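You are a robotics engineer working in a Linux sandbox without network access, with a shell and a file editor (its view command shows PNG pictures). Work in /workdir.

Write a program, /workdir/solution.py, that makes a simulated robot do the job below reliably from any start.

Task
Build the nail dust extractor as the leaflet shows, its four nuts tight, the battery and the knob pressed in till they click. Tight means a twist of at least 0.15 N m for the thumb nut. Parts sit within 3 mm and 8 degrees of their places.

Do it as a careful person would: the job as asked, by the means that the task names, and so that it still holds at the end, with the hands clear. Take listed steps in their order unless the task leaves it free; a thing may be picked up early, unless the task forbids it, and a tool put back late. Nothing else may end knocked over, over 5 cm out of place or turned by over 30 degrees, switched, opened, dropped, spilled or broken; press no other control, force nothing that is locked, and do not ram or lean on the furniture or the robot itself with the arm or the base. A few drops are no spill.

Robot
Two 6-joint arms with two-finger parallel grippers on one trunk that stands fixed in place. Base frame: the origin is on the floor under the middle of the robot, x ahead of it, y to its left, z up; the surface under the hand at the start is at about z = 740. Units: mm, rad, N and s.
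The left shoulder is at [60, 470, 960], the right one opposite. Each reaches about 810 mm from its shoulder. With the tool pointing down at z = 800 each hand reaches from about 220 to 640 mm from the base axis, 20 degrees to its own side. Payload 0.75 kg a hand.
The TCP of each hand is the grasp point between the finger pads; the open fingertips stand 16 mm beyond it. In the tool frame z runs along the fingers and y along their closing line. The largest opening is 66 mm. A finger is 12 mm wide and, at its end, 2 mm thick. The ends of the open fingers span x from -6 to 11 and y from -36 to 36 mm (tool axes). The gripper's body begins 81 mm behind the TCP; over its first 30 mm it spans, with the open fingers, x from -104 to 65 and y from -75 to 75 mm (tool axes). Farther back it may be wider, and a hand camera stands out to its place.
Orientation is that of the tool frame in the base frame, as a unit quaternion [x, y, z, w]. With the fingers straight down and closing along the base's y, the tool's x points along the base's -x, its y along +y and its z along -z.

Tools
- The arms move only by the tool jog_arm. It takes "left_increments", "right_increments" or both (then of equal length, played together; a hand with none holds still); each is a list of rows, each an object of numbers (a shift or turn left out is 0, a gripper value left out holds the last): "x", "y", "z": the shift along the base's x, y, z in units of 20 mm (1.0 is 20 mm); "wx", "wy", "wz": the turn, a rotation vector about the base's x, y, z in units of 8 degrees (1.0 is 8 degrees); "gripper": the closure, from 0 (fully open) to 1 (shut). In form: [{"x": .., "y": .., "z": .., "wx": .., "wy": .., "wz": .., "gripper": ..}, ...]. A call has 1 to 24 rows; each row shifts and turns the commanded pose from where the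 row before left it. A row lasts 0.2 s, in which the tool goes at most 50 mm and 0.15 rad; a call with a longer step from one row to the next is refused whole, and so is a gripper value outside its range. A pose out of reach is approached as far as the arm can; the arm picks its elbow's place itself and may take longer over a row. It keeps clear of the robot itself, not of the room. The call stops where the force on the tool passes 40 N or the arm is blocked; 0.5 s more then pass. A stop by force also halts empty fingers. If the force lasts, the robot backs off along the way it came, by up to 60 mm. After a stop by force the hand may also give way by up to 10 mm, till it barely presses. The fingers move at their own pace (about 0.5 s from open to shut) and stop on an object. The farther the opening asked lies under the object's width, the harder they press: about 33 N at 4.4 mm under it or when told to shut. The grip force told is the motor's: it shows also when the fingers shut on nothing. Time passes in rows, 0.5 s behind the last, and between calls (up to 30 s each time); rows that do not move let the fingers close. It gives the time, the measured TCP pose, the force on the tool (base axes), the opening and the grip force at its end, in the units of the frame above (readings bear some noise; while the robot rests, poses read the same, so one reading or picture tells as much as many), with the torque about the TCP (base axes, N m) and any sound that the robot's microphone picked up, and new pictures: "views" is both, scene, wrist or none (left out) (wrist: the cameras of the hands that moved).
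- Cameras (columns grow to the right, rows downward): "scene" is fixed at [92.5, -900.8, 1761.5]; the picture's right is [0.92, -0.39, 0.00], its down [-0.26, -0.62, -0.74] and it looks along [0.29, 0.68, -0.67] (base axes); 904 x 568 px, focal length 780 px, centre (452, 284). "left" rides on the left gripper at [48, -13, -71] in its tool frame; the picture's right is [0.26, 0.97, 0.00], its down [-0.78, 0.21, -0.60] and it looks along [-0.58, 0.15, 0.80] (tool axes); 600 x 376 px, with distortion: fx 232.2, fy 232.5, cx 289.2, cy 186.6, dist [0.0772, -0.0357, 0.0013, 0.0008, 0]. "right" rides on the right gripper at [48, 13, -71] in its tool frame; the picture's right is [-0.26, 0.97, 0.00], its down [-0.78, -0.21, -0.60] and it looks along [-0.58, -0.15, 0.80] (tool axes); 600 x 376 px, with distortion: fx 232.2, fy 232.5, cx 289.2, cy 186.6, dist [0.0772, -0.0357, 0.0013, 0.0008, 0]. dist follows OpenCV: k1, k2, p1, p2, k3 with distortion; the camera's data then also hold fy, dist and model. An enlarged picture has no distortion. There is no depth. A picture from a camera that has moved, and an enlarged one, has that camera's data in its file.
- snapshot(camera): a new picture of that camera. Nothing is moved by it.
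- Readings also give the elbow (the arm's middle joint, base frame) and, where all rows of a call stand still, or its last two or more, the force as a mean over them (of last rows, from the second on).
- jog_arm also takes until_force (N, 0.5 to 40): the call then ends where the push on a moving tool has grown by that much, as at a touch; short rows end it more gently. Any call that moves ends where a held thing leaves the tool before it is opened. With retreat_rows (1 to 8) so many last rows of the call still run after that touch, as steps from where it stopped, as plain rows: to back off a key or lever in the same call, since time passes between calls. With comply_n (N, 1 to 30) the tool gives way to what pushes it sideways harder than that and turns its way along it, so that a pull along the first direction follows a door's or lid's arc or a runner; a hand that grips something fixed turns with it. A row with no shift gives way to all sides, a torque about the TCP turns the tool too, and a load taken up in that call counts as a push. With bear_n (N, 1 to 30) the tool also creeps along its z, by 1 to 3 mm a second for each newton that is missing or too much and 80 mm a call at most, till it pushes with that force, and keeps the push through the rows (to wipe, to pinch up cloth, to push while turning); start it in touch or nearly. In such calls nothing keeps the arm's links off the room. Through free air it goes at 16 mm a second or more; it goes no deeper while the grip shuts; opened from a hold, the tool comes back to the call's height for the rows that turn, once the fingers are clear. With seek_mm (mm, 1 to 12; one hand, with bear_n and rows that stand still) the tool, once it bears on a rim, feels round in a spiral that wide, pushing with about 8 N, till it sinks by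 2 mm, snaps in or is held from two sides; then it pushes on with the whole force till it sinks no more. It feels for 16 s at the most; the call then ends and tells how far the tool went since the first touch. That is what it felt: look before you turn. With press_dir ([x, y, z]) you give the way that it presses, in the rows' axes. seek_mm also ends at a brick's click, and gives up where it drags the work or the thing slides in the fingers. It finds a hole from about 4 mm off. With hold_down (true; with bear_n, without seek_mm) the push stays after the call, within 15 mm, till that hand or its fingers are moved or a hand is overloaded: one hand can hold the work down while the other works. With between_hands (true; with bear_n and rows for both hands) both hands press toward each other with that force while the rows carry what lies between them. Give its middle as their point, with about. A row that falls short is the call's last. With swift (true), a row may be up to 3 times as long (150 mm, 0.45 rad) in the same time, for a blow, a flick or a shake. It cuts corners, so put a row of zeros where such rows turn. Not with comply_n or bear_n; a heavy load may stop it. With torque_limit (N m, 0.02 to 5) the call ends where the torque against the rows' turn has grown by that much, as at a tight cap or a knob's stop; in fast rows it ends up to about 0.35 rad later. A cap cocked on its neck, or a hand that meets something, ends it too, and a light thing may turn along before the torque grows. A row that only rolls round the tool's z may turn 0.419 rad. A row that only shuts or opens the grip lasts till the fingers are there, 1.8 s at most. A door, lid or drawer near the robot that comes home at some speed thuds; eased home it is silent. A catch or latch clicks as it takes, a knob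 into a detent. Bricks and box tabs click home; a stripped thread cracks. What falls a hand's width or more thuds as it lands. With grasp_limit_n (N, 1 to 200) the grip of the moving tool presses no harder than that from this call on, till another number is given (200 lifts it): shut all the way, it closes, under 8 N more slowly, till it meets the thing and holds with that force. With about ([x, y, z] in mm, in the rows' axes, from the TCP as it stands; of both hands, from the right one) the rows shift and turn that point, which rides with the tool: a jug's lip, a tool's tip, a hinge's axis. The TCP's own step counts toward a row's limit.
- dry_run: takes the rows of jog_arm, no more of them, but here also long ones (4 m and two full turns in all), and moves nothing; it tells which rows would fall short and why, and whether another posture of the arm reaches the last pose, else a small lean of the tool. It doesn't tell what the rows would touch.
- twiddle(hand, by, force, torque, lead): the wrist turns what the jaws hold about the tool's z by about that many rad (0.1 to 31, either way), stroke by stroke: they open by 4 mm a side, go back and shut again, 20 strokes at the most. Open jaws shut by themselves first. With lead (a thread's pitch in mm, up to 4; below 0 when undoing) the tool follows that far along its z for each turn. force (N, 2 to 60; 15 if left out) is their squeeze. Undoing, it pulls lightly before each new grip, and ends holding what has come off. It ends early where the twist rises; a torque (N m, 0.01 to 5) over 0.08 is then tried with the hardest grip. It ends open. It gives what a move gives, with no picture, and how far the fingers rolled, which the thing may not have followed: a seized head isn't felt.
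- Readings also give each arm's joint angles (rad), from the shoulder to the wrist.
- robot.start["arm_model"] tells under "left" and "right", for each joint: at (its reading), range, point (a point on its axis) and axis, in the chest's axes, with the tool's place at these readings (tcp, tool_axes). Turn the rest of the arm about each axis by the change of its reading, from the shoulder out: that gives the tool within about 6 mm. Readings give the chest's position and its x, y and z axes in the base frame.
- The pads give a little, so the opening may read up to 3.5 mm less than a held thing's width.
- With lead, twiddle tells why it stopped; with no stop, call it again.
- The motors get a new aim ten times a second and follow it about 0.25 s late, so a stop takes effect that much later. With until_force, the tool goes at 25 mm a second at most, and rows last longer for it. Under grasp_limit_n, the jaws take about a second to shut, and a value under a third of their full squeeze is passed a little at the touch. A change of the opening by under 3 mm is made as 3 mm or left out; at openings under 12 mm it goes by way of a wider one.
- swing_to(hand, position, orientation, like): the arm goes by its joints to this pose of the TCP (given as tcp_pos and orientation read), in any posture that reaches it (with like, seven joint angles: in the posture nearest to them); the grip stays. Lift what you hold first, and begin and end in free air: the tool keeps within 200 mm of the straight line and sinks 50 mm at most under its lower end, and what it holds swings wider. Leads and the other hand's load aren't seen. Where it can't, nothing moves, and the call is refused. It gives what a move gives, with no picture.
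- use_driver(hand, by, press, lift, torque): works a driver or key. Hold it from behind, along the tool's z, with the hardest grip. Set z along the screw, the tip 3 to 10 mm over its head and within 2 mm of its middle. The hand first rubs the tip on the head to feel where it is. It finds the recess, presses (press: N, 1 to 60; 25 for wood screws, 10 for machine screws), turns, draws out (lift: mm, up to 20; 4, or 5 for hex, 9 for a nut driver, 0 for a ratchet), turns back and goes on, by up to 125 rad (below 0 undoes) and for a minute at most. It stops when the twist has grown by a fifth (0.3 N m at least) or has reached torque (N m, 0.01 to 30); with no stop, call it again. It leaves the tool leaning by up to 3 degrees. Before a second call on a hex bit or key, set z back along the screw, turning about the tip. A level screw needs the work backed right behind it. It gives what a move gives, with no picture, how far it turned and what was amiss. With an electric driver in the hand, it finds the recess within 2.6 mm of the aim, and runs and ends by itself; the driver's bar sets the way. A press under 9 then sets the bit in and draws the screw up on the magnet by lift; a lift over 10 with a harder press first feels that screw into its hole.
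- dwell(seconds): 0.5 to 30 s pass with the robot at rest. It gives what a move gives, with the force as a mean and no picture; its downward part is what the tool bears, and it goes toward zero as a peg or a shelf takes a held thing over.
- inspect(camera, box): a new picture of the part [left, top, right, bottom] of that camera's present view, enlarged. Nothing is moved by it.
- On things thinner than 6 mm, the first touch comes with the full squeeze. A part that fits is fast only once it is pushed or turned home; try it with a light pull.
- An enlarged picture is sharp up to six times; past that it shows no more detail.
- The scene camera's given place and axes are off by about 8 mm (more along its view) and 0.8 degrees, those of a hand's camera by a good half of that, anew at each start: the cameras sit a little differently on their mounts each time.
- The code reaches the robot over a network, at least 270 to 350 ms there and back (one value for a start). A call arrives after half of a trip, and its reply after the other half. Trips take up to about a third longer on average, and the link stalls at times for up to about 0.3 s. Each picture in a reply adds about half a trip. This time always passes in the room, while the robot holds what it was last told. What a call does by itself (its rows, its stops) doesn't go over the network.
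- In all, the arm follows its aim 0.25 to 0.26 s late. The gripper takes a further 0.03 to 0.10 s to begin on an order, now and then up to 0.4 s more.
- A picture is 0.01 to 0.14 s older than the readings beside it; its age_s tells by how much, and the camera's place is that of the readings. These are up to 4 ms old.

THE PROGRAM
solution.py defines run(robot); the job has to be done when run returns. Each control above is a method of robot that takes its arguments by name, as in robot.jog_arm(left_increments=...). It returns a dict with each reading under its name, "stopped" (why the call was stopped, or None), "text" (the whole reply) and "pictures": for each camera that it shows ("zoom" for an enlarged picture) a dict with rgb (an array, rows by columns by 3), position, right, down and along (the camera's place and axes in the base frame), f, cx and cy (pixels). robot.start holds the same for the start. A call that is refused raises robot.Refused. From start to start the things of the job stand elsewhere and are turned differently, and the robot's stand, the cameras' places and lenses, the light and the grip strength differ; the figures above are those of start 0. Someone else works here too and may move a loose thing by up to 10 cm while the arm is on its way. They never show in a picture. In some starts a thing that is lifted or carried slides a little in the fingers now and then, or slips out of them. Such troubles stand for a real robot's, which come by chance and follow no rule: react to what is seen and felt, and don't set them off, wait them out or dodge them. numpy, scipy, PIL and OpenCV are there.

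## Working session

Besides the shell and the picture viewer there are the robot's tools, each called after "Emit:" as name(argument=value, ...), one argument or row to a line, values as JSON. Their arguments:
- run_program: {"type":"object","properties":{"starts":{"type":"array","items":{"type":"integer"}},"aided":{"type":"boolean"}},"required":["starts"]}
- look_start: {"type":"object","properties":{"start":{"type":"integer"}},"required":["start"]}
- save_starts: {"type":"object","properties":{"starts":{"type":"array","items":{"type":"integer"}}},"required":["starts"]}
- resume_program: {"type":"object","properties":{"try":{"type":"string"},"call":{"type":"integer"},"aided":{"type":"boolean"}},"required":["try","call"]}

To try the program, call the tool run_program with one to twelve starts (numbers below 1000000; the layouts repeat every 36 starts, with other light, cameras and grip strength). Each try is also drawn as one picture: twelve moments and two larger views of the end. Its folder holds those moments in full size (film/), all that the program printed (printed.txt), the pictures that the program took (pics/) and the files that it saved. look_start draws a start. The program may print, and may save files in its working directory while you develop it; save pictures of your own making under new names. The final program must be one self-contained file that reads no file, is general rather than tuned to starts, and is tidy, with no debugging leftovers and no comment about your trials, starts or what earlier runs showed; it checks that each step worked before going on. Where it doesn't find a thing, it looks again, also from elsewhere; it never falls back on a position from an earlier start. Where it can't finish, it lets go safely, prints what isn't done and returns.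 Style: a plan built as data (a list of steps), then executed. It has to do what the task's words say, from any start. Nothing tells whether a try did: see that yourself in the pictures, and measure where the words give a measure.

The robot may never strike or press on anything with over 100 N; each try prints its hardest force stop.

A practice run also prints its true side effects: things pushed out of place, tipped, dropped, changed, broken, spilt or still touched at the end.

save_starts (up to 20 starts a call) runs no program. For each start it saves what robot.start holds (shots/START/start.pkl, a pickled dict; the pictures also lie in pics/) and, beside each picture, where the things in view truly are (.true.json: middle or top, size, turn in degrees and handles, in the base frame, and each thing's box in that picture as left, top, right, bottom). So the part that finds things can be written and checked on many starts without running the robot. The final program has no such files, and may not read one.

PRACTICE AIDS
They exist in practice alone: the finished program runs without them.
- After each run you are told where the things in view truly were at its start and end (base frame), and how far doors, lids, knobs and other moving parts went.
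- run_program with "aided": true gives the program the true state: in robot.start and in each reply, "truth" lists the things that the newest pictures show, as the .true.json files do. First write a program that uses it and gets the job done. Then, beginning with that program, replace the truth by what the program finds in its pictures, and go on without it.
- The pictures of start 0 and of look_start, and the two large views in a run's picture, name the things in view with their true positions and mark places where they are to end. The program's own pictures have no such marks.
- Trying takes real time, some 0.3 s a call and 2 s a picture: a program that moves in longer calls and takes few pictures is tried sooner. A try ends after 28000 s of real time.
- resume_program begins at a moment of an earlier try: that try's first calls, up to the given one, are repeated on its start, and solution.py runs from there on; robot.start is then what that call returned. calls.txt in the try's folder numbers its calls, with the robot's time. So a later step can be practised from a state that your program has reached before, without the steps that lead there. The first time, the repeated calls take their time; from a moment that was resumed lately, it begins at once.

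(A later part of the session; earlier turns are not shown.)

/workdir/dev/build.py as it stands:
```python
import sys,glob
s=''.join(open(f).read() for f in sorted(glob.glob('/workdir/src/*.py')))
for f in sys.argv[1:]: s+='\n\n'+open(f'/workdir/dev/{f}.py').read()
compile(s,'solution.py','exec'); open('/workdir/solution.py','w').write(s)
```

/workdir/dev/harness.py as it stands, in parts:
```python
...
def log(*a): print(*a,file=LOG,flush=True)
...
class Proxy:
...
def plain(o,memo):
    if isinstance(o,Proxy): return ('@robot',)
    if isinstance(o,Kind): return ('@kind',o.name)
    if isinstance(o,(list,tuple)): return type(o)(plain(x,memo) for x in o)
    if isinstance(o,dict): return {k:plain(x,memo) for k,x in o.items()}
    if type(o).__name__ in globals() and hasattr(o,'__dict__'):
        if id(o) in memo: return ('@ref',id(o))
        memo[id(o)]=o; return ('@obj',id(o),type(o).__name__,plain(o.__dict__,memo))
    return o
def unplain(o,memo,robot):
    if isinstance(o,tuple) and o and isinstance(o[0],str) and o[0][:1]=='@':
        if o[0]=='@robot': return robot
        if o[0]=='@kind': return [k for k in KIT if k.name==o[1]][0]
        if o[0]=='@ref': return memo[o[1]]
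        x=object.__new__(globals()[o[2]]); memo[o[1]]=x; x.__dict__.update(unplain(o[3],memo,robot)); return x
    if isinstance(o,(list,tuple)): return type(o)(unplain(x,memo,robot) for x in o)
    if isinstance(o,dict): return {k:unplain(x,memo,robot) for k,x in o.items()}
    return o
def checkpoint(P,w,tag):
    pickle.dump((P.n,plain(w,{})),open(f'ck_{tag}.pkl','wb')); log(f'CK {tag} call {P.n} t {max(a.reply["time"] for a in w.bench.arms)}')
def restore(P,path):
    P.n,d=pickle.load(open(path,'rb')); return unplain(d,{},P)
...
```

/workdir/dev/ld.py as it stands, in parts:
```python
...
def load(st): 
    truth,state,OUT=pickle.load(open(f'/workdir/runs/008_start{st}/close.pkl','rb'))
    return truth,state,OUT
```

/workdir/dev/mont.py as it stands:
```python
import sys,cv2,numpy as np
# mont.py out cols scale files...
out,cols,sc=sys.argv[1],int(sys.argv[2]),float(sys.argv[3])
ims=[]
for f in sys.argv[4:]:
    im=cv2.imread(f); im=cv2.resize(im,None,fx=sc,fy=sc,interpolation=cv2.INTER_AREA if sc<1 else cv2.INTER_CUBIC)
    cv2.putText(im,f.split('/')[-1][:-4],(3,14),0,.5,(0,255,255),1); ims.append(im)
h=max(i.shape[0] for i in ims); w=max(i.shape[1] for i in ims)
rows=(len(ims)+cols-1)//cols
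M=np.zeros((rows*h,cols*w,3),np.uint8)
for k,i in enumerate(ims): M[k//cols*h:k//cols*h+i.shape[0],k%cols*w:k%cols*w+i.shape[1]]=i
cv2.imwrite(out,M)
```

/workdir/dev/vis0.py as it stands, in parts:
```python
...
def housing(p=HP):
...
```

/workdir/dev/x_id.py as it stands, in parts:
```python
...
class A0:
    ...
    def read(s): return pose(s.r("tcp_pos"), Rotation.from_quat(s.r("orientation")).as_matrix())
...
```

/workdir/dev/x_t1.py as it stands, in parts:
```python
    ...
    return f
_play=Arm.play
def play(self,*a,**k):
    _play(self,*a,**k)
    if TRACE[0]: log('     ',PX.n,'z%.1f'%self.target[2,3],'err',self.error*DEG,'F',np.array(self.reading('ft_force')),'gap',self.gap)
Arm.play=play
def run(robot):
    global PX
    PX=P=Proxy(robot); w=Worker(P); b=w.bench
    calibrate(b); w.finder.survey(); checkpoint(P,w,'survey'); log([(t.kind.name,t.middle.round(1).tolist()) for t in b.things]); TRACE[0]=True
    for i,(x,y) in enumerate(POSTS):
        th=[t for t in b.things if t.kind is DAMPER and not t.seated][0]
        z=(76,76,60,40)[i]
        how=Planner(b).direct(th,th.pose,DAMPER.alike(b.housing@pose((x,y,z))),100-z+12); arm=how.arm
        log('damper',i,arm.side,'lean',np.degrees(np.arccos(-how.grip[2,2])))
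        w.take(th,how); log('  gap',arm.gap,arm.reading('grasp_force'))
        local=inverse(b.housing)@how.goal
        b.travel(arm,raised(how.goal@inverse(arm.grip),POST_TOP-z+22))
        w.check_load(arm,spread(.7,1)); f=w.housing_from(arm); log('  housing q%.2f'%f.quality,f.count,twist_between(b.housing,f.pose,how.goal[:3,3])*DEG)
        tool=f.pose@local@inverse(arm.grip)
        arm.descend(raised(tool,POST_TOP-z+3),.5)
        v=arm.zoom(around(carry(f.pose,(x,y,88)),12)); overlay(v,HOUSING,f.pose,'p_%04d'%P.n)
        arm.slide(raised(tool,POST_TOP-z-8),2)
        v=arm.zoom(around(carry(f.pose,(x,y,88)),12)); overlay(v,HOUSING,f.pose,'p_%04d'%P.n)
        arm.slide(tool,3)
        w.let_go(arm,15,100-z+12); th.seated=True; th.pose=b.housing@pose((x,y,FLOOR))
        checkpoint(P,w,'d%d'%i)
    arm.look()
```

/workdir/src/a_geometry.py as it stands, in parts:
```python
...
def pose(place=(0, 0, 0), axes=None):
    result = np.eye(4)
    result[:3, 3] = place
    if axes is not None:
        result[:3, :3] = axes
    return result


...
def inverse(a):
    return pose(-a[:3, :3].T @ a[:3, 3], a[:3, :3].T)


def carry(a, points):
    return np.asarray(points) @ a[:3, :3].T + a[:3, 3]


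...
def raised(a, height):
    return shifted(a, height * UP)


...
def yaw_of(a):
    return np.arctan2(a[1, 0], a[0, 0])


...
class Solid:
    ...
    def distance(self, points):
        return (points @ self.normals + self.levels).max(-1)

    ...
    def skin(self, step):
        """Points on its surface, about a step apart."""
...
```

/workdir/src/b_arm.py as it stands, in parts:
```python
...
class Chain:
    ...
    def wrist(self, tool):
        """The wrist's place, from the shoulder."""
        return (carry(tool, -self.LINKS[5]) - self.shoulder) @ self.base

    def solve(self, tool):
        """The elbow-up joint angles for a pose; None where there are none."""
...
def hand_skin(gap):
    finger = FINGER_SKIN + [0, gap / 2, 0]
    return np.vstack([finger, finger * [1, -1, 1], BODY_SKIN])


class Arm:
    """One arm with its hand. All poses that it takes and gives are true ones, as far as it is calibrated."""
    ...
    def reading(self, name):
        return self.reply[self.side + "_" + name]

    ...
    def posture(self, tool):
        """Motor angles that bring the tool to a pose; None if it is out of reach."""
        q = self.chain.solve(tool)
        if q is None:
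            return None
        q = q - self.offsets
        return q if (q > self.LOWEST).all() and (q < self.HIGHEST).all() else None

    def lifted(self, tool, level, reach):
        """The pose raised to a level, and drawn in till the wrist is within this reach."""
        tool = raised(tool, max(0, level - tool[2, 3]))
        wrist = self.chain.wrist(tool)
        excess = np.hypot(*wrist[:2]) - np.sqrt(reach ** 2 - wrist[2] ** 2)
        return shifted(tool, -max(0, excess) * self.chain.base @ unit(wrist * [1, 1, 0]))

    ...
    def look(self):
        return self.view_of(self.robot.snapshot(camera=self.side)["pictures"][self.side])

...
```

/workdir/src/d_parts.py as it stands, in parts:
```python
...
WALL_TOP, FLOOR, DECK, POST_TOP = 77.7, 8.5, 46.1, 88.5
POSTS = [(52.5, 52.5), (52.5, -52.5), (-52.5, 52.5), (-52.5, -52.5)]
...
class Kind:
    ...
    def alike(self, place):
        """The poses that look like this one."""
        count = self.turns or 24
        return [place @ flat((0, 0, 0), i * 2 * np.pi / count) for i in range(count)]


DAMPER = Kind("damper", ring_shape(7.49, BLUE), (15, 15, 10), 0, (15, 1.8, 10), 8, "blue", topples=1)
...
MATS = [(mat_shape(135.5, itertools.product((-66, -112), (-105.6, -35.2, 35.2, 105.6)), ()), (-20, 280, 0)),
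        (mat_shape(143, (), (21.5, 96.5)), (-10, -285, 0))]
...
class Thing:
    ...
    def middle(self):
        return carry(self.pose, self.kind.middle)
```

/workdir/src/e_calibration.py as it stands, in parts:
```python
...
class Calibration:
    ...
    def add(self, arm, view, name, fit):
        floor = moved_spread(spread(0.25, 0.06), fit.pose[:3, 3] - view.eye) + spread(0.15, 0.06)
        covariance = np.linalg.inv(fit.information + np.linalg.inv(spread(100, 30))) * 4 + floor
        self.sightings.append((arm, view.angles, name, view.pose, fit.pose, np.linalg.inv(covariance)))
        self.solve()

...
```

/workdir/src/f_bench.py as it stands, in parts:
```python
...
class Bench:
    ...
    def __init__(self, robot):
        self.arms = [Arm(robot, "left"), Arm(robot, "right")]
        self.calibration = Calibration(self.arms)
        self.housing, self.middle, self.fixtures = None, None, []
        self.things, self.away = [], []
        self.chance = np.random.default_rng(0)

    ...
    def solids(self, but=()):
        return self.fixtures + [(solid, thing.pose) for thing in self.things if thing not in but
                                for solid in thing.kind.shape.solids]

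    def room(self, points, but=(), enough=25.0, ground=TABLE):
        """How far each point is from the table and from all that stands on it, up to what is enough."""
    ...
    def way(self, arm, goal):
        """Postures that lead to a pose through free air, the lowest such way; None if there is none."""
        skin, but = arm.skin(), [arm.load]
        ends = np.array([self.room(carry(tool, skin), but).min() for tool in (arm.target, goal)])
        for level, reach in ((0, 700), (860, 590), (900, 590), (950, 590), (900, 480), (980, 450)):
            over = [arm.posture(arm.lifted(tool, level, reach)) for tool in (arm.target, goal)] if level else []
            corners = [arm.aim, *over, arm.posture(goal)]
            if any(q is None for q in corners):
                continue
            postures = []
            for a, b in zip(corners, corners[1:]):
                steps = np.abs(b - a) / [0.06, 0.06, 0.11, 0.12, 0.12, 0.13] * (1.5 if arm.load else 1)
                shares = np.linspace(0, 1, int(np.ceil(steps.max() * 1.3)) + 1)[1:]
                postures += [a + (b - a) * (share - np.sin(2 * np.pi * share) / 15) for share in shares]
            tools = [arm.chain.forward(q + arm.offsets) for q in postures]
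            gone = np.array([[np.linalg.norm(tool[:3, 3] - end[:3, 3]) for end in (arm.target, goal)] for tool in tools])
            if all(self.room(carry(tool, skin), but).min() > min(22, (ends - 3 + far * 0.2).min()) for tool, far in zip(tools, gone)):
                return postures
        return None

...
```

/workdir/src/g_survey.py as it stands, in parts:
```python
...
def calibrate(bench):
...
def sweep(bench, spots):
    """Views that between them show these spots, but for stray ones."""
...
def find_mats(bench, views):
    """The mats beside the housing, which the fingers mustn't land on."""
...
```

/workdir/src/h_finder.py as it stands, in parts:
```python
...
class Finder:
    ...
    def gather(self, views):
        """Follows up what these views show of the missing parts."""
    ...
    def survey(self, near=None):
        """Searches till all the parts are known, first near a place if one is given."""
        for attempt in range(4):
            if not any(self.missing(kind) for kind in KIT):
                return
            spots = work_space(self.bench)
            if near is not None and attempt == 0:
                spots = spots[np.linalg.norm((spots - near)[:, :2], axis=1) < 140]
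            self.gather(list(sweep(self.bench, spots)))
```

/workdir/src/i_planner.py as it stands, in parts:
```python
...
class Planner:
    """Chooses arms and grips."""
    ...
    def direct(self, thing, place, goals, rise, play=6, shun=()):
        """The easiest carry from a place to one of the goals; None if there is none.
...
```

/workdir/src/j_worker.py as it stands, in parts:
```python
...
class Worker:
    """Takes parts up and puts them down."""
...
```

```bash
cd /workdir && head -3 runs/013_start15/calls.txt | cut -c1-200; sed -n 200,208p runs/013_start15/calls.txt | cut -c1-200; tail -2 runs/013_start15/calls.txt | cut -c1-200; cat runs/013_start15/log.txt | cut -c1-220 | head -70
```

```text
1 0.9 s swing_to
2 1.9 s swing_to
3 6.5 s jog_arm
200 452.9 s jog_arm
201 453.2 s inspect
202 456.7 s jog_arm
203 457.0 s inspect
204 458.6 s jog_arm
205 464.3 s jog_arm
206 467.1 s jog_arm
207 468.6 s jog_arm
208 469.9 s jog_arm
312 631.4 s jog_arm
313 632.4 s swing_to
r 233.45235059857504
    212 t474.9 tgt 743.0 tip [290.2 429.7 743.1] read [288.3 425.3 758.2] cmd [286.3 424.5 758.3] F [ 1.7 -0.4  4.5]
    213 t476.1 tgt 742.0 tip [289.5 429.7 741.2] read [287.6 425.3 756.3] cmd [286.4 424.5 757.3] F [0.5 1.8 7.8]
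    214 t477.2 tgt 741.0 tip [289.6 429.8 741.1] read [287.7 425.4 756.2] cmd [286.5 424.5 756.4] F [-1.  -0.3 12.4]
    215 t478.4 tgt 740.0 tip [289.6 429.8 741.1] read [287.7 425.4 756.2] cmd [286.6 424.4 755.4] F [-1.3  0.3 14.4]
    216 t479.6 tgt 739.0 tip [289.7 429.9 741. ] read [287.8 425.5 756.1] cmd [286.8 424.4 754.5] F [-3.1 -0.5 20.3]
    217 t480.9 tgt 738.0 tip [289.7 429.9 741. ] read [287.8 425.5 756.1] cmd [287.  424.3 753.5] F [-5.   0.4 26.9]
   wait 218 t483.6 tgt 738.0 tip [289.7 430.  740.9] read [287.8 425.6 756. ] cmd [287.  424.3 753.5] F [-5.5  0.7 28. ]
   up 219 t484.8 tgt 740.0 tip [289.5 429.8 741.2] read [287.6 425.4 756.3] cmd [292.2 423.3 762.5] F [ 3.4 -0.9 -2.8]
   up 220 t486.0 tgt 742.0 tip [290.5 429.9 742.1] read [288.6 425.4 757.2] cmd [291.9 423.4 764.4] F [ 4.5 -2.1 -6.8]
   up 221 t487.2 tgt 744.0 tip [291.9 429.4 744.2] read [290.  424.9 759.3] cmd [291.8 423.4 766.4] F [ 5.5 -1.1 -7.9]
   up 222 t488.4 tgt 746.0 tip [291.2 429.2 745.8] read [289.3 424.8 760.9] cmd [291.8 423.4 768.4] F [ 3.9  0.  -8.7]
   pre 224 t491.8 tgt 750.0 tip [290.3 429.1 750. ] read [288.5 424.9 765.1] cmd [286.3 424.6 765.3] F [ 1.9 -0.1  4.1]
   STOP 225 jog_arm stopped in row 7 (left hand): the force on the tool changed by as much as was asked; the commanded pose now lies on the row's line, as far along as the tool got
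   until3 225 t494.0 tgt 741.2 tip [289.4 429.6 741.2] read [287.6 425.2 756.3] cmd [287.6 425.2 756.3] F [ 0.1  0.3 -4.1]
   wait 226 t495.8 tgt 741.2 tip [288.5 429.8 741. ] read [286.6 425.5 756.1] cmd [287.6 425.2 756.3] F [ 0.5 -0.7  0.6]
   pre 228 t499.4 tgt 750.0 tip [288.5 428.4 752.6] read [286.6 424.3 767.7] cmd [286.3 424.3 765.3] F [ 1.9 -0.5  4.5]
   STOP 229 jog_arm stopped in row 8 (left hand): the force on the tool changed by as much as was asked; the commanded pose now lies on the row's line, as far along as the tool got
   until6 229 t501.9 tgt 741.1 tip [288.2 429.  741.1] read [286.3 424.6 756.2] cmd [286.3 424.6 756.2] F [ 5.  -2.4  1.4]
   wait 230 t503.7 tgt 741.1 tip [287.5 429.7 741.2] read [285.6 425.3 756.3] cmd [286.3 424.6 756.2] F [-1.8 -0.8 -0.8]
time: 503.7
left_tcp_pos: [285.6, 425.3, 756.3]
left_orientation: [0.111, 0.994, 0.0, -0.005]
left_ft_force: [-1.8, -0.8, -0.8]
left_mean force: [0.67, -1.34, 0.38]
left_ft_torque: [-0.08, -0.24, 0.01]
left_finger_gap: 0.0
left_grasp_force: 23.2
left_joint angles: [0.197, 0.237, 0.0, 2.552, -0.002, 0.363, -0.024]
left_elbow: [186.0, 445.1, 1238.1]
right_tcp_pos: [304.3, -429.0, 1022.2]
right_orientation: [0.033, 0.999, -0.006, -0.023]
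right_ft_force: [-0.5, -0.1, 0.4]
right_mean force: [-0.13, 0.09, -0.17]
right_ft_torque: [-0.01, 0.0, 0.02]
right_finger_gap: 66.0
right_grasp_force: 0.1
right_
   STOP 231 jog_arm stopped in row 4 (left hand): the force on the tool passed its limit at 52 N (the readings are from after the stop); the commanded pose is now the measured one
   stopped 231 t505.5 tgt 741.1 tip [287.6 430.1 741.1] read [285.7 425.7 756.2] cmd [285.7 425.7 756.2] F [-0.1  2.5  4. ]
r 450.0
    241 t522.9 tgt 743.0 tip [330.1 109.9 742.7] read [322.6 105.3 757.1] cmd [323.4 103.4 760.1] F [-1.1  2.8  3. ]
    242 t524.1 tgt 742.0 tip [329.8 110.2 741.6] read [322.3 105.6 756. ] cmd [323.5 103.4 759.1] F [-1.1  2.   3.1]
    243 t525.3 tgt 741.0 tip [329.5 110.7 740.7] read [322.  106.1 755.1] cmd [323.5 103.3 758.2] F [-2.9  5.1  6. ]
    244 t526.5 tgt 740.0 tip [329.6 110.7 740.7] read [322.1 106.1 755.1] cmd [323.5 103.2 757.2] F [-0.4  3.2  9.2]
    245 t527.7 tgt 739.0 tip [329.6 110.7 740.7] read [322.1 106.1 755.1] cmd [323.6 103.1 756.3] F [-2.1  4.3 10.8]
    246 t528.9 tgt 738.0 tip [329.6 110.6 740.7] read [322.1 106.  755.1] cmd [323.6 103.  755.4] F [-6.2 10.1 12.1]
    247 t530.1 tgt 737.0 tip [329.6 110.6 740.7] read [322.1 106.  755.1] cmd [323.7 102.9 754.4] F [-6.7  9.5 13.4]
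    248 t531.3 tgt 736.0 tip [329.7 110.6 740.7] read [322.2 106.  755.1] cmd [323.8 102.7 753.5] F [-7.  10.5 14.6]
    249 t532.5 tgt 735.0 tip [329.7 110.6 740.7] read [322.2 106.  755.1] cmd [323.9 102.5 752.7] F [-8.1 11.5 17.8]
    250 t533.7 tgt 734.0 tip [329.7 110.6 740.7] read [322.2 106.  755.1] cmd [324.1 102.3 751.8] F [-7.5 11.4 18.2]
    251 t534.9 tgt 733.0 tip [329.8 110.6 740.6] read [322.3 106.  755. ] cmd [324.2 102.1 750.9] F [-7.1 11.5 22.5]
   wait 252 t537.7 tgt 733.0 tip [329.8 110.5 740.6] read [322.3 105.9 755. ] cmd [324.2 102.1 750.9] F [-7.4 11.5 24.2]
   up 253 t538.9 tgt 735.0 tip [330.8 108.5 740.7] read [323.2 103.9 755.1] cmd [328.3  96.3 771.1] F [ 1.9 -3.7 -2.3]
   up 254 t540.1 tgt 737.0 tip [331.1 108.2 740.9] read [323.5 103.5 755.3] cmd [328.1  96.7 772.9] F [ 1.5 -3.4 -3.6]
   up 255 t541.3 tgt 739.0 tip [331.1 108.2 741. ] read [323.5 103.5 755.4] cmd [327.9  97.  774.7] F [ 5.1 -7.3 -5.4]
   up 256 t542.5 tgt 741.0 tip [331.1 108.1 741.8] read [323.5 103.4 756.2] cmd [327.7  97.3 776.6] F [ 4.3 -6.3 -6.1]
   pre 258 t545.9 tgt 750.0 tip [329.9 109.5 748.8] read [322.4 104.9 763.2] cmd [323.7 103.2 767.3] F [ 1.  -1.3  3.4]
   STOP 259 jog_arm stopped in row 7 (left hand): the force on the tool changed by as much as was asked; the commanded pose now lies on the row's line, as far along as the tool got
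   until3 259 t548.1 tgt 740.6 tip [330.3 109.2 740.6] read [322.7 104.6 755. ] cmd [322.7 104.6 755. ] F [ 0.9 -0.1  3.3]
   wait 260 t549.9 tgt 740.6 tip [330.3 109.2 740.7] read [322.7 104.6 755.1] cmd [322.7 104.6 755. ] F [ 0.7 -0.8  1.2]
   pre 262 t553.3 tgt 750.0 tip [334.8 103.7 761.3] read [327.2  99.  775.6] cmd [324.9 102.4 768.1] F [ 0.7 -2.6  3.9]
   STOP 263 jog_arm stopped in row 11 (left hand): the force on the tool changed by as much as was asked; the commanded pose now lies on the row's line, as far along as the tool got
   until6 263 t556.4 tgt 741.3 tip [333.2 104.9 741.3] read [325.4 100.2 755.7] cmd [325.4 100.2 755.7] F [ 1.  -1.3 -1. ]
   wait 264 t558.2 tgt 741.3 tip [331.7 106.9 741.7] read [324.  102.3 756.1] cmd [325.4 100.2 755.7] F [-2.8  3.6 -0.8]
time: 558.2
left_tcp_pos: [324.0, 102.3, 756.1]
left_orientation: [0.459, 0.888, 0.009, 0.011]
left_ft_force: [-2.8, 3.6, -0.8]
left_mean force: [-1.95, 2.93, -0.79]
```

```bash
cd /workdir && python - <<'EOF'
import json,glob
seen=set()
for f in sorted(glob.glob('shots/0/pics/*.true.json')):
    for t in json.load(open(f))['things']:
        if t['name'] not in seen: seen.add(t['name']); print(t)
EOF
ls out | head -50
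```

```text
{'name': 'extractor housing', 'centre': [511.0, 155.0, 784.0], 'size': [216.0, 214.0, 89.0], 'yaw': -89.0, 'tilt': 0, 'foot_top_z': [740.0, 829.0], 'box': [153, 56, 322, 235]}
{'name': 'fan damper', 'centre': [341.0, 471.0, 745.0], 'size': [15.0, 14.0, 10.0], 'yaw': 39.0, 'tilt': 0, 'foot_top_z': [740.0, 750.0], 'box': [451, 98, 466, 110]}
{'name': 'frame spacer', 'centre': [684.0, 294.0, 745.0], 'size': [12.0, 11.0, 10.0], 'yaw': -134.0, 'tilt': 0, 'foot_top_z': [740.0, 750.0]}
{'name': 'extractor fan', 'centre': [538.0, 620.0, 760.0], 'size': [120.0, 120.0, 25.0], 'yaw': -126.0, 'tilt': 0, 'foot_top_z': [748.0, 773.0], 'box': [429, 187, 499, 257]}
{'name': 'filter frame', 'centre': [563.0, 406.0, 759.0], 'size': [120.0, 120.0, 23.0], 'yaw': -90.0, 'tilt': 0, 'foot_top_z': [748.0, 771.0], 'box': [316, 173, 377, 239]}
{'name': 'filter cassette', 'centre': [494.0, -249.0, 758.0], 'size': [36.0, 82.0, 20.0], 'yaw': 118.0, 'tilt': 0, 'foot_top_z': [748.0, 768.0], 'box': [-66, 25, -31, 105]}
{'name': 'extractor grille', 'centre': [566.0, -67.0, 763.0], 'size': [154.0, 154.0, 15.0], 'yaw': -88.0, 'tilt': 0, 'foot_top_z': [756.0, 771.0], 'box': [9, 78, 136, 139]}
{'name': 'wrist rest', 'centre': [355.0, -106.0, 761.0], 'size': [152.0, 46.0, 30.0], 'yaw': -101.0, 'tilt': 9, 'foot_top_z': [740.0, 782.0], 'box': [-44, -70, 103, 41]}
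{'name': 'thumb nut', 'centre': [445.0, -18.0, 755.0], 'size': [22.0, 21.0, 14.0], 'yaw': 148.0, 'tilt': 0, 'foot_top_z': [748.0, 762.0], 'box': [99, 62, 122, 81]}
S.pkl
all0.png
all1.png
all2.png
c1.pkl
c2.pkl
close
lay.png
leaflet.png
log.txt
m.png
m1.png
m14.png
m2.png
m3.png
m4.png
s14.png
s2.png
s4.png
```

```bash
cd /workdir && python - <<'EOF'
import json,glob,numpy as np
for st in range(36):
    for f in sorted(glob.glob(f'shots/{st}/pics/*.true.json')):
        t=[t for t in json.load(open(f))['things'] if 'housing' in t['name']]
        if t:
            c=np.array(t[0]['centre']); print(st,c[:2],t[0]['yaw'],int(np.hypot(c[0]-25-60,c[1]+26-470)),int(np.hypot(c[0]-25-60,c[1]+26+470)),end=' | ' if st%3<2 else '\n'); break
EOF
```

```text
0 [511. 155.] -89.0 514 777 | 1 [460.   0.] -90.0 581 621 | 2 [510.  50.] -90.0 579 691
3 [460.  50.] -90.0 543 662 | 4 [460.  50.] -90.0 543 662 | 5 [506.  42.] -91.0 582 683
6 [475.  -9.] -93.0 597 623 | 7 [460.   0.] -90.0 581 621 | 8 [469.  93.] -86.0 520 703
9 [442.  97.] -89.0 497 692 | 10 [502.  -3.] 88.0 611 645 | 11 [510.  50.] -90.0 579 691
12 [513.  41.] -90.0 587 686 | 13 [460. 200.] -90.0 447 790 | 14 [467.  -1.] -91.0 586 625
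15 [460. 200.] -90.0 447 790 | 16 [505.  48.] -85.0 577 687 | 17 [429.   7.] -90.0 556 609
18 [504.  49.] -90.0 575 687 | 19 [513.  45.] -92.0 585 689 | 20 [454.  -8.] -89.0 583 611
21 [516. 157.] -93.0 517 782 | 22 [468.  94.] -87.0 518 703 | 23 [500.  38.] -90.0 580 676
24 [451. 104.] -91.0 499 702 | 25 [487.   3.] -92.0 596 640 | 26 [517.   9.] -90.0 613 664
27 [472.  -9.] -93.0 595 622 | 28 [510. 150.] -90.0 516 773 | 29 [419.  52.] -92.0 514 641
30 [517.  45.] -88.0 588 692 | 31 [462.  93.] -89.0 515 699 | 32 [460.  50.] -90.0 543 662
33 [477.  -1.] -96.0 593 631 | 34 [460. -11.] -88.0 589 613 | 35 [453.  -3.] -90.0 578 615
```

```bash
cd /workdir && python - <<'EOF'
p='src/f_bench.py'; s=open(p).read()
s=s.replace("self.housing, self.middle, self.fixtures = None, None, []","self.housing, self.middle, self.fixtures, self.mats = None, None, [], []")
s=s.replace('''        return self.fixtures + [(solid, thing.pose) for thing in self.things if thing not in but
                                for solid in thing.kind.shape.solids]''','''        bodies = self.mats + [(thing.kind.shape, thing.pose) for thing in self.things if thing not in but]
        return self.fixtures + [(solid, place) for shape, place in bodies for solid in shape.solids]''')
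open(p,'w').write(s)
p='src/h_finder.py'; s=open(p).read()
s=s.replace('''            self.gather(list(sweep(self.bench, spots)))''','''            views = list(sweep(self.bench, spots))
            self.gather(views)
            if near is None and not self.bench.mats:
                self.bench.mats = list(find_mats(self.bench, views))''')
open(p,'w').write(s)
p='dev/harness.py'; s=open(p).read()
s=s.replace("if type(o).__name__ in globals() and hasattr(o,'__dict__'):","if isinstance(o,Shape): return ('@mat',[m[0] for m in MATS].index(o))\n    if type(o).__name__ in globals() and hasattr(o,'__dict__'):")
s=s.replace("        if o[0]=='@ref'","        if o[0]=='@mat': return MATS[o[1]][0]\n        if o[0]=='@ref'")
s=s.replace("    _play(self,*a,**k)\n","    _play(self,*a,**k)\n    REC.append((self.side,self.chain.solve(self.command),self.angles,np.r_[self.reading('ft_force'),self.reading('ft_torque')],self.way.copy(),self.aim))\n")
s=s.replace("_play=Arm.play","REC=[]\n_play=Arm.play")
open(p,'w').write(s)
p='dev/x_t1.py'; s=open(p).read()
s=s.replace("    arm.look()\n","    arm.look(); pickle.dump(REC,open('rec.pkl','wb'))\n")
s=s.replace("z=(76,76,60,40)[i]","z=(76,70,60,50)[i]")
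open(p,'w').write(s)
EOF
python dev/build.py harness x_t1
```

```text
(no output)
```

Emit:
run_program(
  starts=[15],
)

```text
start 15: the program crashed; ended at 478 s after 217 calls; force stops 0; side effects: dx damper2 is still touched; picture: runs/014_start15/film.png
truly, at the start (base frame, mm): extractor housing middle [460.0, 200.0, 784.0], turned -90.0 degrees; fan damper middle [270.0, 570.0, 745.0], turned 122.0 degrees; frame spacer middle [277.0, 527.0, 745.0], turned 1.0 degrees; fan damper middle [327.0, 329.0, 745.0], turned 92.0 degrees; frame spacer middle [289.0, 129.0, 745.0], turned -135.0 degrees; fan damper middle [288.0, 697.0, 745.0], turned 179.0 degrees; frame spacer middle [350.0, 470.0, 753.0], turned 80.0 degrees; fan damper middle [301.0, 663.0, 745.0], turned 18.0 degrees; frame spacer middle [291.0, 330.0, 745.0], turned -67.0 degrees; extractor fan middle [482.0, 638.0, 760.0], turned 137.0 degrees; filter frame middle [547.0, 407.0, 759.0], turned -125.0 degrees; filter cassette middle [546.0, -139.0, 758.0], turned -90.0 degrees; filter cassette middle [529.0, -312.0, 750.0], turned 113.0 degrees; extractor grille middle [497.0, -1.0, 763.0], turned 92.0 degrees; wrist rest middle [313.0, -147.0, 763.0], turned 80.0 degrees; thumb nut middle [282.0, 53.0, 747.0], turned 87.0 degrees
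truly, at the end (base frame, mm): extractor housing middle [460.0, 200.0, 784.0], turned -90.0 degrees; fan damper middle [270.0, 570.0, 745.0], turned 122.0 degrees; frame spacer middle [277.0, 527.0, 745.0], turned 1.0 degrees; fan damper middle [327.0, 329.0, 745.0], turned 92.0 degrees; frame spacer middle [289.0, 129.0, 745.0], turned -135.0 degrees; fan damper middle [290.0, 702.0, 789.0], turned 179.0 degrees; frame spacer middle [350.0, 470.0, 753.0], turned 80.0 degrees; fan damper middle [301.0, 663.0, 745.0], turned 18.0 degrees; frame spacer middle [291.0, 330.0, 745.0], turned -67.0 degrees; extractor fan middle [482.0, 638.0, 760.0], turned 137.0 degrees; filter frame middle [547.0, 407.0, 759.0], turned -125.0 degrees; filter cassette middle [546.0, -139.0, 758.0], turned -90.0 degrees; filter cassette middle [529.0, -312.0, 750.0], turned 113.0 degrees; extractor grille middle [497.0, -1.0, 763.0], turned 92.0 degrees; wrist rest middle [313.0, -147.0, 763.0], turned 80.0 degrees; thumb nut middle [282.0, 53.0, 747.0], turned 87.0 degrees
Traceback (most recent call last):
  File "solution.py", line 1569, in run
    b.travel(arm,raised(how.goal@inverse(arm.grip),POST_TOP-z+22))
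    ~~~~~~~~^^^^^^^^^^^^^^^^^^^^^^^^^^^^^^^^^^^^^^^^^^^^^^^^^^^^^^
  File "solution.py", line 1029, in travel
    self.go(arm, goal)
    ~~~~~~~^^^^^^^^^^^
  File "solution.py", line 1034, in go
    raise Trouble("there is no free way for the %s hand" % arm.side)
<run_path>.Trouble: there is no free way for the left hand
```

```bash
cd /workdir && cat runs/014_start15/log.txt | cut -c1-400; python dev/mont.py out/m1.png 2 1 runs/014_start15/f_*.jpg
```

```text
CK survey call 207 t 451.6
[('wrist rest', [322.7, -141.0, 762.0]), ('cassette', [556.2, -131.5, 760.3]), ('cassette', [541.0, -305.1, 752.3]), ('fan', [478.6, 645.2, 762.0]), ('battery', [454.7, -132.5, 770.5]), ('grille', [505.0, 6.8, 763.4]), ('frame', [548.2, 415.0, 760.3]), ('nut', [384.5, -26.0, 755.5]), ('nut', [310.3, 192.8, 747.4]), ('nut', [289.3, 56.0, 747.2]), ('knob', [290.3, -25.9, 748.9]), ('nut', [285.2, 298
damper 0 left lean 0.0
      209 z799.7 err [-3.1 -2.  -2.8 -0.3  0.4 -0. ] F [ 2.1  1.4 -4. ] gap 28.1
   fit damper q0.92 102 [ 0.2  0.2 -0.5  0.  -0.  -0. ]
      211 z772.2 err [ 0.6  0.1  0.7  0.2 -0.4 -0. ] F [0.6 0.4 3.6] gap 28.1
      212 z767.2 err [ 0.1  0.6 -0.2  0.2 -0.4 -0. ] F [0.2 1.2 3.5] gap 28.1
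      213 z763.2 err [ 0.8  0.7  0.2  0.3 -0.6 -0.1] F [-0.2 -1.2  3.6] gap 28.1
      214 z759.2 err [-0.8 -0.4  0.1 -0.2 -0.  -0.1] F [2.2 0.  4.9] gap 28.1
      216 z799.2 err [-2.1 -3.7 -2.2 -0.7  0.4  0.3] F [-0.7 -0.5 -6.6] gap 14.0
   fit damper q0.73 46 [-0.2  0.3 -0.3  0.4 -0.6 -0. ]
  gap 14.0 8.5
```

View /workdir/out/m1.png

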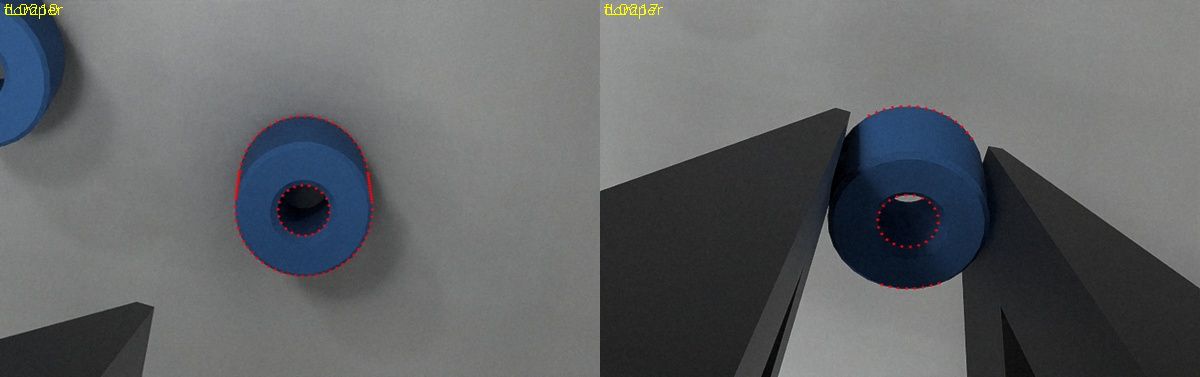

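```bash
cd /workdir && cat > dev/off.py <<'EOF'
import os; os.chdir('/workdir/out')
exec(open('/workdir/dev/ld.py').read())
exec(open('/workdir/dev/harness.py').read())
class _R: start=None
PX=Proxy(_R())
def ck(run,tag): return restore(PX,f'/workdir/runs/{run}/ck_{tag}.pkl')
EOF
cat > dev/w1.py <<'EOF'
exec(open('/workdir/dev/off.py').read())
w=ck('014_start15','survey'); b=w.bench
print([(P[:3,3]-b.middle,yaw_of(P)) for s,P in b.mats])
th=[t for t in b.things if t.kind is DAMPER][0]
how=Planner(b).direct(th,th.pose,DAMPER.alike(b.housing@pose((*POSTS[0],76))),36); arm=how.arm
arm.aim=arm.posture(raised(th.pose@how.grip,40)); arm.load=th; arm.grip=inverse(how.grip); arm.reply['left_finger_gap']=14
goal=raised(how.goal@how.grip,POST_TOP-76+22); print(arm.aim,arm.posture(goal),arm.chain.solve(goal),np.linalg.norm(arm.chain.wrist(goal)))
for level, reach in ((860, 590), (900, 590), (950, 590), (900, 480), (980, 450)):
    print([arm.chain.solve(arm.lifted(tool, level, reach)) for tool in (arm.target, goal)])
print(b.room(carry(goal,arm.skin()),[th]).min())
print(b.way(arm,goal))
EOF
python dev/w1.py
```

```text
[(array([-14.9, 284.2,  -0.5]), np.float64(0.016234660853290648)), (array([  -5. , -286.7,   -0.5]), np.float64(0.020685271357826048))]
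[0.8 0.3 2.2 0.  0.7 0.2] [-0.4  0.5  1.5  0.   1.1  0.1] [-0.4  0.5  1.5  0.   1.1  0.1] 484.89660738845043
[array([0.8, 0.1, 2.1, 0. , 0.9, 0.3]), array([-0.4,  0.5,  1.5,  0. ,  1.1,  0.1])]
[array([0.8, 0. , 2.1, 0. , 1. , 0.3]), array([-0.4,  0.5,  1.4,  0. ,  1.2,  0.1])]
[array([ 0.8, -0. ,  2. ,  0. ,  1.2,  0.3]), array([-0.4,  0.4,  1.3,  0. ,  1.4,  0.1])]
[array([0.8, 0. , 2.1, 0. , 1. , 0.3]), array([-0.4,  0.4,  1.5,  0. ,  1.2,  0.1])]
[array([ 0.8, -0.1,  1.9,  0. ,  1.3,  0.3]), array([-0.4,  0.1,  1.7,  0. ,  1.3,  0.1])]
24.84999999999991
None
```

```bash
cd /workdir && cat >> dev/w1.py <<'EOF'
skin=arm.skin()
for tool in (arm.target,raised(arm.target,30),raised(arm.target,100)):
  pts=carry(tool,skin); r=b.room(pts,[th]); print(r.min(),pts[r.argmin()],skin[r.argmin()])
print(b.middle)
EOF
python dev/w1.py | tail -4
```

```text
22.91196982929864 [274.6 783.4 880.7] [-30.  76. -81.]
22.91196982929864 [274.6 783.4 910.7] [-30.  76. -81.]
22.91196982929864 [274.6 783.4 980.7] [-30.  76. -81.]
[464.9 206.3 740.5]
```

```bash
cd /workdir && python - <<'EOF'
p='src/f_bench.py'; s=open(p).read()
s=s.replace('''        for level, reach in ((0, 700), (860, 590), (900, 590), (950, 590), (900, 480), (980, 450)):
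''','''        detours = ((0, 700), (860, 590), (900, 590), (950, 590), (900, 480), (980, 450))
        for margin, (level, reach) in itertools.product((22, 10), detours):
''')
s=s.replace("min(22, (ends - 3 + far * 0.2).min())","min(margin, (ends - 3 + far * 0.2).min())")
open(p,'w').write(s)
p='dev/x_t1.py'; s=open(p).read()
s=s.replace("PX=P=Proxy(robot); w=Worker(P); b=w.bench\n    calibrate(b); w.finder.survey(); checkpoint(P,w,'survey'); log([(t.kind.name,t.middle.round(1).tolist()) for t in b.things]); TRACE[0]=True","PX=P=Proxy(robot); w=restore(P,'/workdir/runs/014_start15/ck_survey.pkl'); b=w.bench; TRACE[0]=True")
open(p,'w').write(s)
EOF
python dev/build.py harness x_t1
```

```text
(no output)
```

Emit:
resume_program(
  try="014_start15",
  call=207,
)

```text
start 15: the program crashed; ended at 511 s after 37 calls; force stops 1, the hardest at 46 N; side effects: dx left is still touched; picture: runs/015_start15/film.png
truly, at the start (base frame, mm): extractor housing middle [460.0, 200.0, 784.0], turned -90.0 degrees; fan damper middle [270.0, 570.0, 745.0], turned 122.0 degrees; frame spacer middle [277.0, 527.0, 745.0], turned 1.0 degrees; fan damper middle [327.0, 329.0, 745.0], turned 92.0 degrees; frame spacer middle [289.0, 129.0, 745.0], turned -135.0 degrees; fan damper middle [288.0, 697.0, 745.0], turned 179.0 degrees; frame spacer middle [350.0, 470.0, 753.0], turned 80.0 degrees; fan damper middle [301.0, 663.0, 745.0], turned 18.0 degrees; frame spacer middle [291.0, 330.0, 745.0], turned -67.0 degrees; extractor fan middle [482.0, 638.0, 760.0], turned 137.0 degrees; filter frame middle [547.0, 407.0, 759.0], turned -125.0 degrees; filter cassette middle [546.0, -139.0, 758.0], turned -90.0 degrees; filter cassette middle [529.0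, -312.0, 750.0], turned 113.0 degrees; extractor grille middle [497.0, -1.0, 763.0], turned 92.0 degrees; wrist rest middle [313.0, -147.0, 763.0], turned 80.0 degrees; thumb nut middle [282.0, 53.0, 747.0], turned 87.0 degrees
truly, at the end (base frame, mm): extractor housing middle [460.0, 200.0, 784.0], turned -90.0 degrees; fan damper middle [270.0, 570.0, 745.0], turned 122.0 degrees; frame spacer middle [277.0, 527.0, 745.0], turned 1.0 degrees; fan damper middle [327.0, 329.0, 745.0], turned 92.0 degrees; frame spacer middle [289.0, 129.0, 745.0], turned -135.0 degrees; fan damper middle [487.0, 278.0, 753.0], turned 116.0 degrees; frame spacer middle [350.0, 470.0, 753.0], turned 80.0 degrees; fan damper middle [301.0, 663.0, 745.0], turned 18.0 degrees; frame spacer middle [291.0, 330.0, 745.0], turned -67.0 degrees; extractor fan middle [482.0, 638.0, 760.0], turned 137.0 degrees; filter frame middle [547.0, 407.0, 759.0], turned -125.0 degrees; filter cassette middle [546.0, -139.0, 758.0], turned -90.0 degrees; filter cassette middle [529.0, -312.0, 750.0], turned 113.0 degrees; extractor grille middle [497.0, -1.0, 763.0], turned 92.0 degrees; wrist rest middle [313.0, -147.0, 763.0], turned 80.0 degrees; thumb nut middle [282.0, 53.0, 747.0], turned 87.0 degrees
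Traceback (most recent call last):
  File "solution.py", line 1567, in run
    w.take(th,how); log('  gap',arm.gap,arm.reading('grasp_force'))
    ~~~~~~^^^^^^^^
  File "solution.py", line 1480, in take
    arm.descend(thing.pose @ how.grip, 1.0)
    ~~~~~~~~~~~^^^^^^^^^^^^^^^^^^^^^^^^^^^^
  File "solution.py", line 350, in descend
    self.slide(goal, 3)
    ~~~~~~~~~~^^^^^^^^^
  File "solution.py", line 334, in slide
    self.follow(line_of(self.target, goal, step))
    ~~~~~~~~~~~^^^^^^^^^^^^^^^^^^^^^^^^^^^^^^^^^^
  File "solution.py", line 330, in follow
    self.play(postures, hold)
    ~~~~~~~~~^^^^^^^^^^^^^^^^
  File "solution.py", line 1556, in play
    _play(self,*a,**k)
    ~~~~~^^^^^^^^^^^^^
  File "solution.py", line 324, in play
    self.send(commands + commands[-1:] * hold)
    ~~~~~~~~~^^^^^^^^^^^^^^^^^^^^^^^^^^^^^^^^^
  File "solution.py", line 304, in send
    self.jog(rows[first:first + 24], **options)
    ~~~~~~~~^^^^^^^^^^^^^^^^^^^^^^^^^^^^^^^^^^^
  File "solution.py", line 310, in jog
    raise Stopped(self.reply["stopped"])
<run_path>.Stopped: stopped in row 3 (left hand): the force on the tool passed its limit at 46 N (the readings are from after the stop); the commanded pose is now the measured one
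```

```bash
cd /workdir && cat runs/015_start15/log.txt | cut -c1-300; python dev/mont.py out/m1.png 3 .8 runs/015_start15/[fp]_*.jpg
```

```text
damper 0 left lean 0.0
      209 z799.7 err [-2.9 -1.6 -3.3 -0.2  0.2  0.1] F [-0.4 -0.9 -3.4] gap 28.1
   fit damper q0.92 102 [ 0.1  0.  -0.6  0.  -0.  -0. ]
      211 z772.2 err [ 0.3  0.1  0.5 -0.  -0.2 -0. ] F [-0.3  1.1  3.8] gap 28.1
      212 z767.2 err [ 0.5  0.3  0.5 -0.1 -0.2 -0.1] F [0.3 0.3 3.7] gap 28.1
      213 z763.2 err [ 0.7  0.5  0.   0.2 -0.4 -0.1] F [-1.  -0.5  4.2] gap 28.1
      214 z759.2 err [ 1.1  0.5  0.8  0.2 -0.4 -0.1] F [-1.3 -0.8  4.2] gap 28.1
      215 z759.2 err [-0.4 -0.8  0.9 -0.1 -0.1  0.3] F [-0.7  0.   3. ] gap 28.1
      217 z799.2 err [-3.3 -3.6 -2.6 -0.6  0.4  0.3] F [-1.7  0.2 -7. ] gap 14.0
   fit damper q0.75 45 [ 0.2  0.6 -0.1  0.2 -0.5 -0. ]
  gap 14.0 8.0
      220 z867.8 err [-1.1 -0.4 -0.6 -0.   0.6 -0.4] F [-9.9  5.6 -0.8] gap 14.0
   fit damper q0.75 45 [ 0.1  0.  -0.1 -0.   0.1 -0. ]
  housing q0.61 260 [ 0.   0.4  0.2  0.  -0.  -0. ]
      223 z862.2 err [ 0.8 -0.9 -0.9 -0.2 -0.1 -0.1] F [ 1.7 -0.4  3.5] gap 14.0
      224 z857.2 err [ 0.2 -0.3  0.8 -0.3 -0.2 -0.1] F [-1.5  0.6  3.1] gap 14.0
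      225 z853.2 err [-0.3 -0.5 -0.1 -0.2  0.  -0.1] F [1.1 0.1 4. ] gap 14.0
      226 z849.2 err [-0.5 -0.3 -0.7 -0.2  0.  -0.1] F [2.3 0.9 4.7] gap 14.0
      227 z849.2 err [ 0.   0.7  0.5 -0.2  0.  -0. ] F [ 2.  -0.1  3.5] gap 14.0
      228 z849.2 err [ 0.8  0.1  1.5 -0.3 -0.2 -0. ] F [ 3.1 -1.1  3.9] gap 14.0
      229 z849.2 err [ 1.1  0.1  1.8 -0.3 -0.2 -0. ] F [ 1.6 -1.1  3.1] gap 14.0
      230 z849.2 err [ 1.   0.4  2.4 -0.3 -0.2 -0. ] F [ 0.7 -0.6  2.4] gap 14.0
      231 z849.2 err [ 1.1  0.4  2.5 -0.3 -0.2 -0. ] F [-1.9  0.6  0. ] gap 14.0
      233 z838.2 err [-1.1  0.3 -3.1 -0.1  0.3  0.1] F [0.5 0.3 4. ] gap 14.0
      235 z833.7 err [-0.7  0.3 -3.1 -0.1  0.4  0. ] F [ 2.5 -1.3  3.9] gap 14.0
      237 z869.7 err [-3.3  1.3 -5.8  0.3  1.2  0.4] F [ 0.2 -0.5 -6.3] gap 20.9
CK d0 call 237 t 499.8
damper 1 left lean 0.0
      239 z798.4 err [ 1.4 -0.7 -0.8 -0.2 -0.   0.1] F [ 1.  -0.7  4.3] gap 28.1
   fit damper q0.92 102 [-0.1 -0.2 -0.2  0.  -0.   0. ]
      241 z771.2 err [-0.3 -1.8 -0.7 -0.4  0.2 -0.4] F [0.5 2.7 9.3] gap 28.1
      242 z766.2 err [-0.6 -2.1 -0.8  0.   0.  -0.7] F [1.2 6.6 9.5] gap 28.3
      243 z762.2 err [-0.8 -2.3 -3.   0.3  0.1 -0.5] F [-2.3  8.5 22.2] gap 27.6
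   STOP 244 jog_arm stopped in row 3 (left hand): the force on the tool passed its limit at 46 N (the readings are from after the stop); the commanded pose is now the measured one
```

View /workdir/out/m1.png

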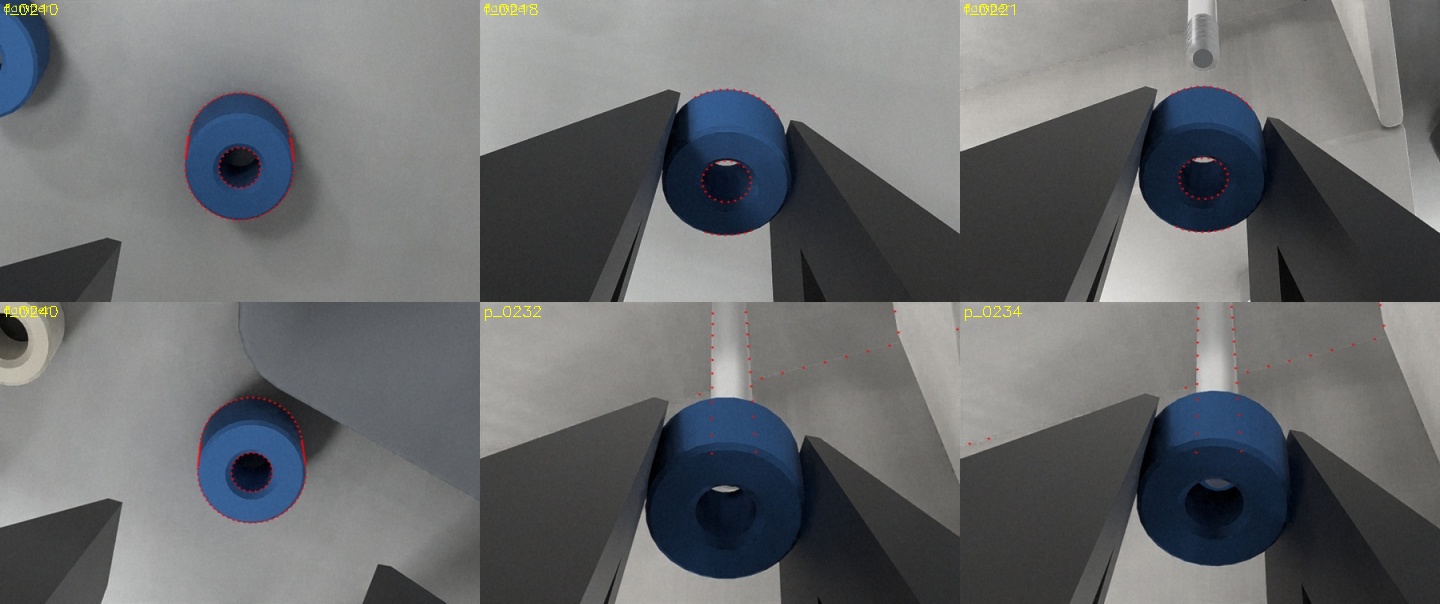

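```bash
cd /workdir && ls runs/015_start15/film runs/015_start15/pics | head -40; cat > dev/w2.py <<'EOF'
exec(open('/workdir/dev/off.py').read())
w=ck('015_start15','d0'); b=w.bench
th=[t for t in b.things if t.kind is DAMPER and not t.seated][0]
how=Planner(b).direct(th,th.pose,DAMPER.alike(b.housing@pose((*POSTS[1],70))),42); arm=how.arm
T=th.pose@how.grip; print(th.pose[:3,3],T,how.opening)
skin=hand_skin(how.opening); pts=carry(T,skin)
for s,P in b.solids([th]):
    d=s.distance(carry(inverse(P),pts))
    if d.min()<12: print(d.min(),skin[d.argmin()],pts[d.argmin()],s.corners.min(0),s.corners.max(0))
EOF
python dev/w2.py
```

```text
runs/015_start15/film:
00_0s.png
01_29s.png
02_57s.png
03_77s.png
04_101s.png
05_129s.png
06_168s.png
07_217s.png
08_275s.png
09_330s.png
10_417s.png
11_511s.png

runs/015_start15/pics:
247_zoom.json
247_zoom.png
250_zoom.json
250_zoom.png
259_zoom.json
259_zoom.png
262_zoom.json
262_zoom.png
263_left.json
263_left.png
274_zoom.json
274_zoom.png
276_zoom.json
276_zoom.png
282_zoom.json
282_zoom.png
[330.2 332.9 740.6] [[ -0.3   1.    0.  331.1]
 [  1.    0.3  -0.  329.5]
 [ -0.   -0.   -1.  758.4]
 [  0.    0.    0.    1. ]] 28
5.239172296863671 [-17.6  20.7 -50.3] [355.6 317.9 808.8] [-82. -82.   0.] [-78.   82.   77.7]
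5.239172296863671 [-17.6  20.7 -50.3] [355.6 317.9 808.8] [-82.  78.   0.] [132.   82.   77.7]
1.070038487133445 [ 8.5 15.5 16. ] [343.9 341.8 742.4] [-136.5 -146.     0. ] [136.5 146.    6. ]
9.634007376989842 [ 10.9 -19.5   4.9] [309.4 335.  753.5] [-6.  -6.   0.3] [6.  6.  8.9]
```

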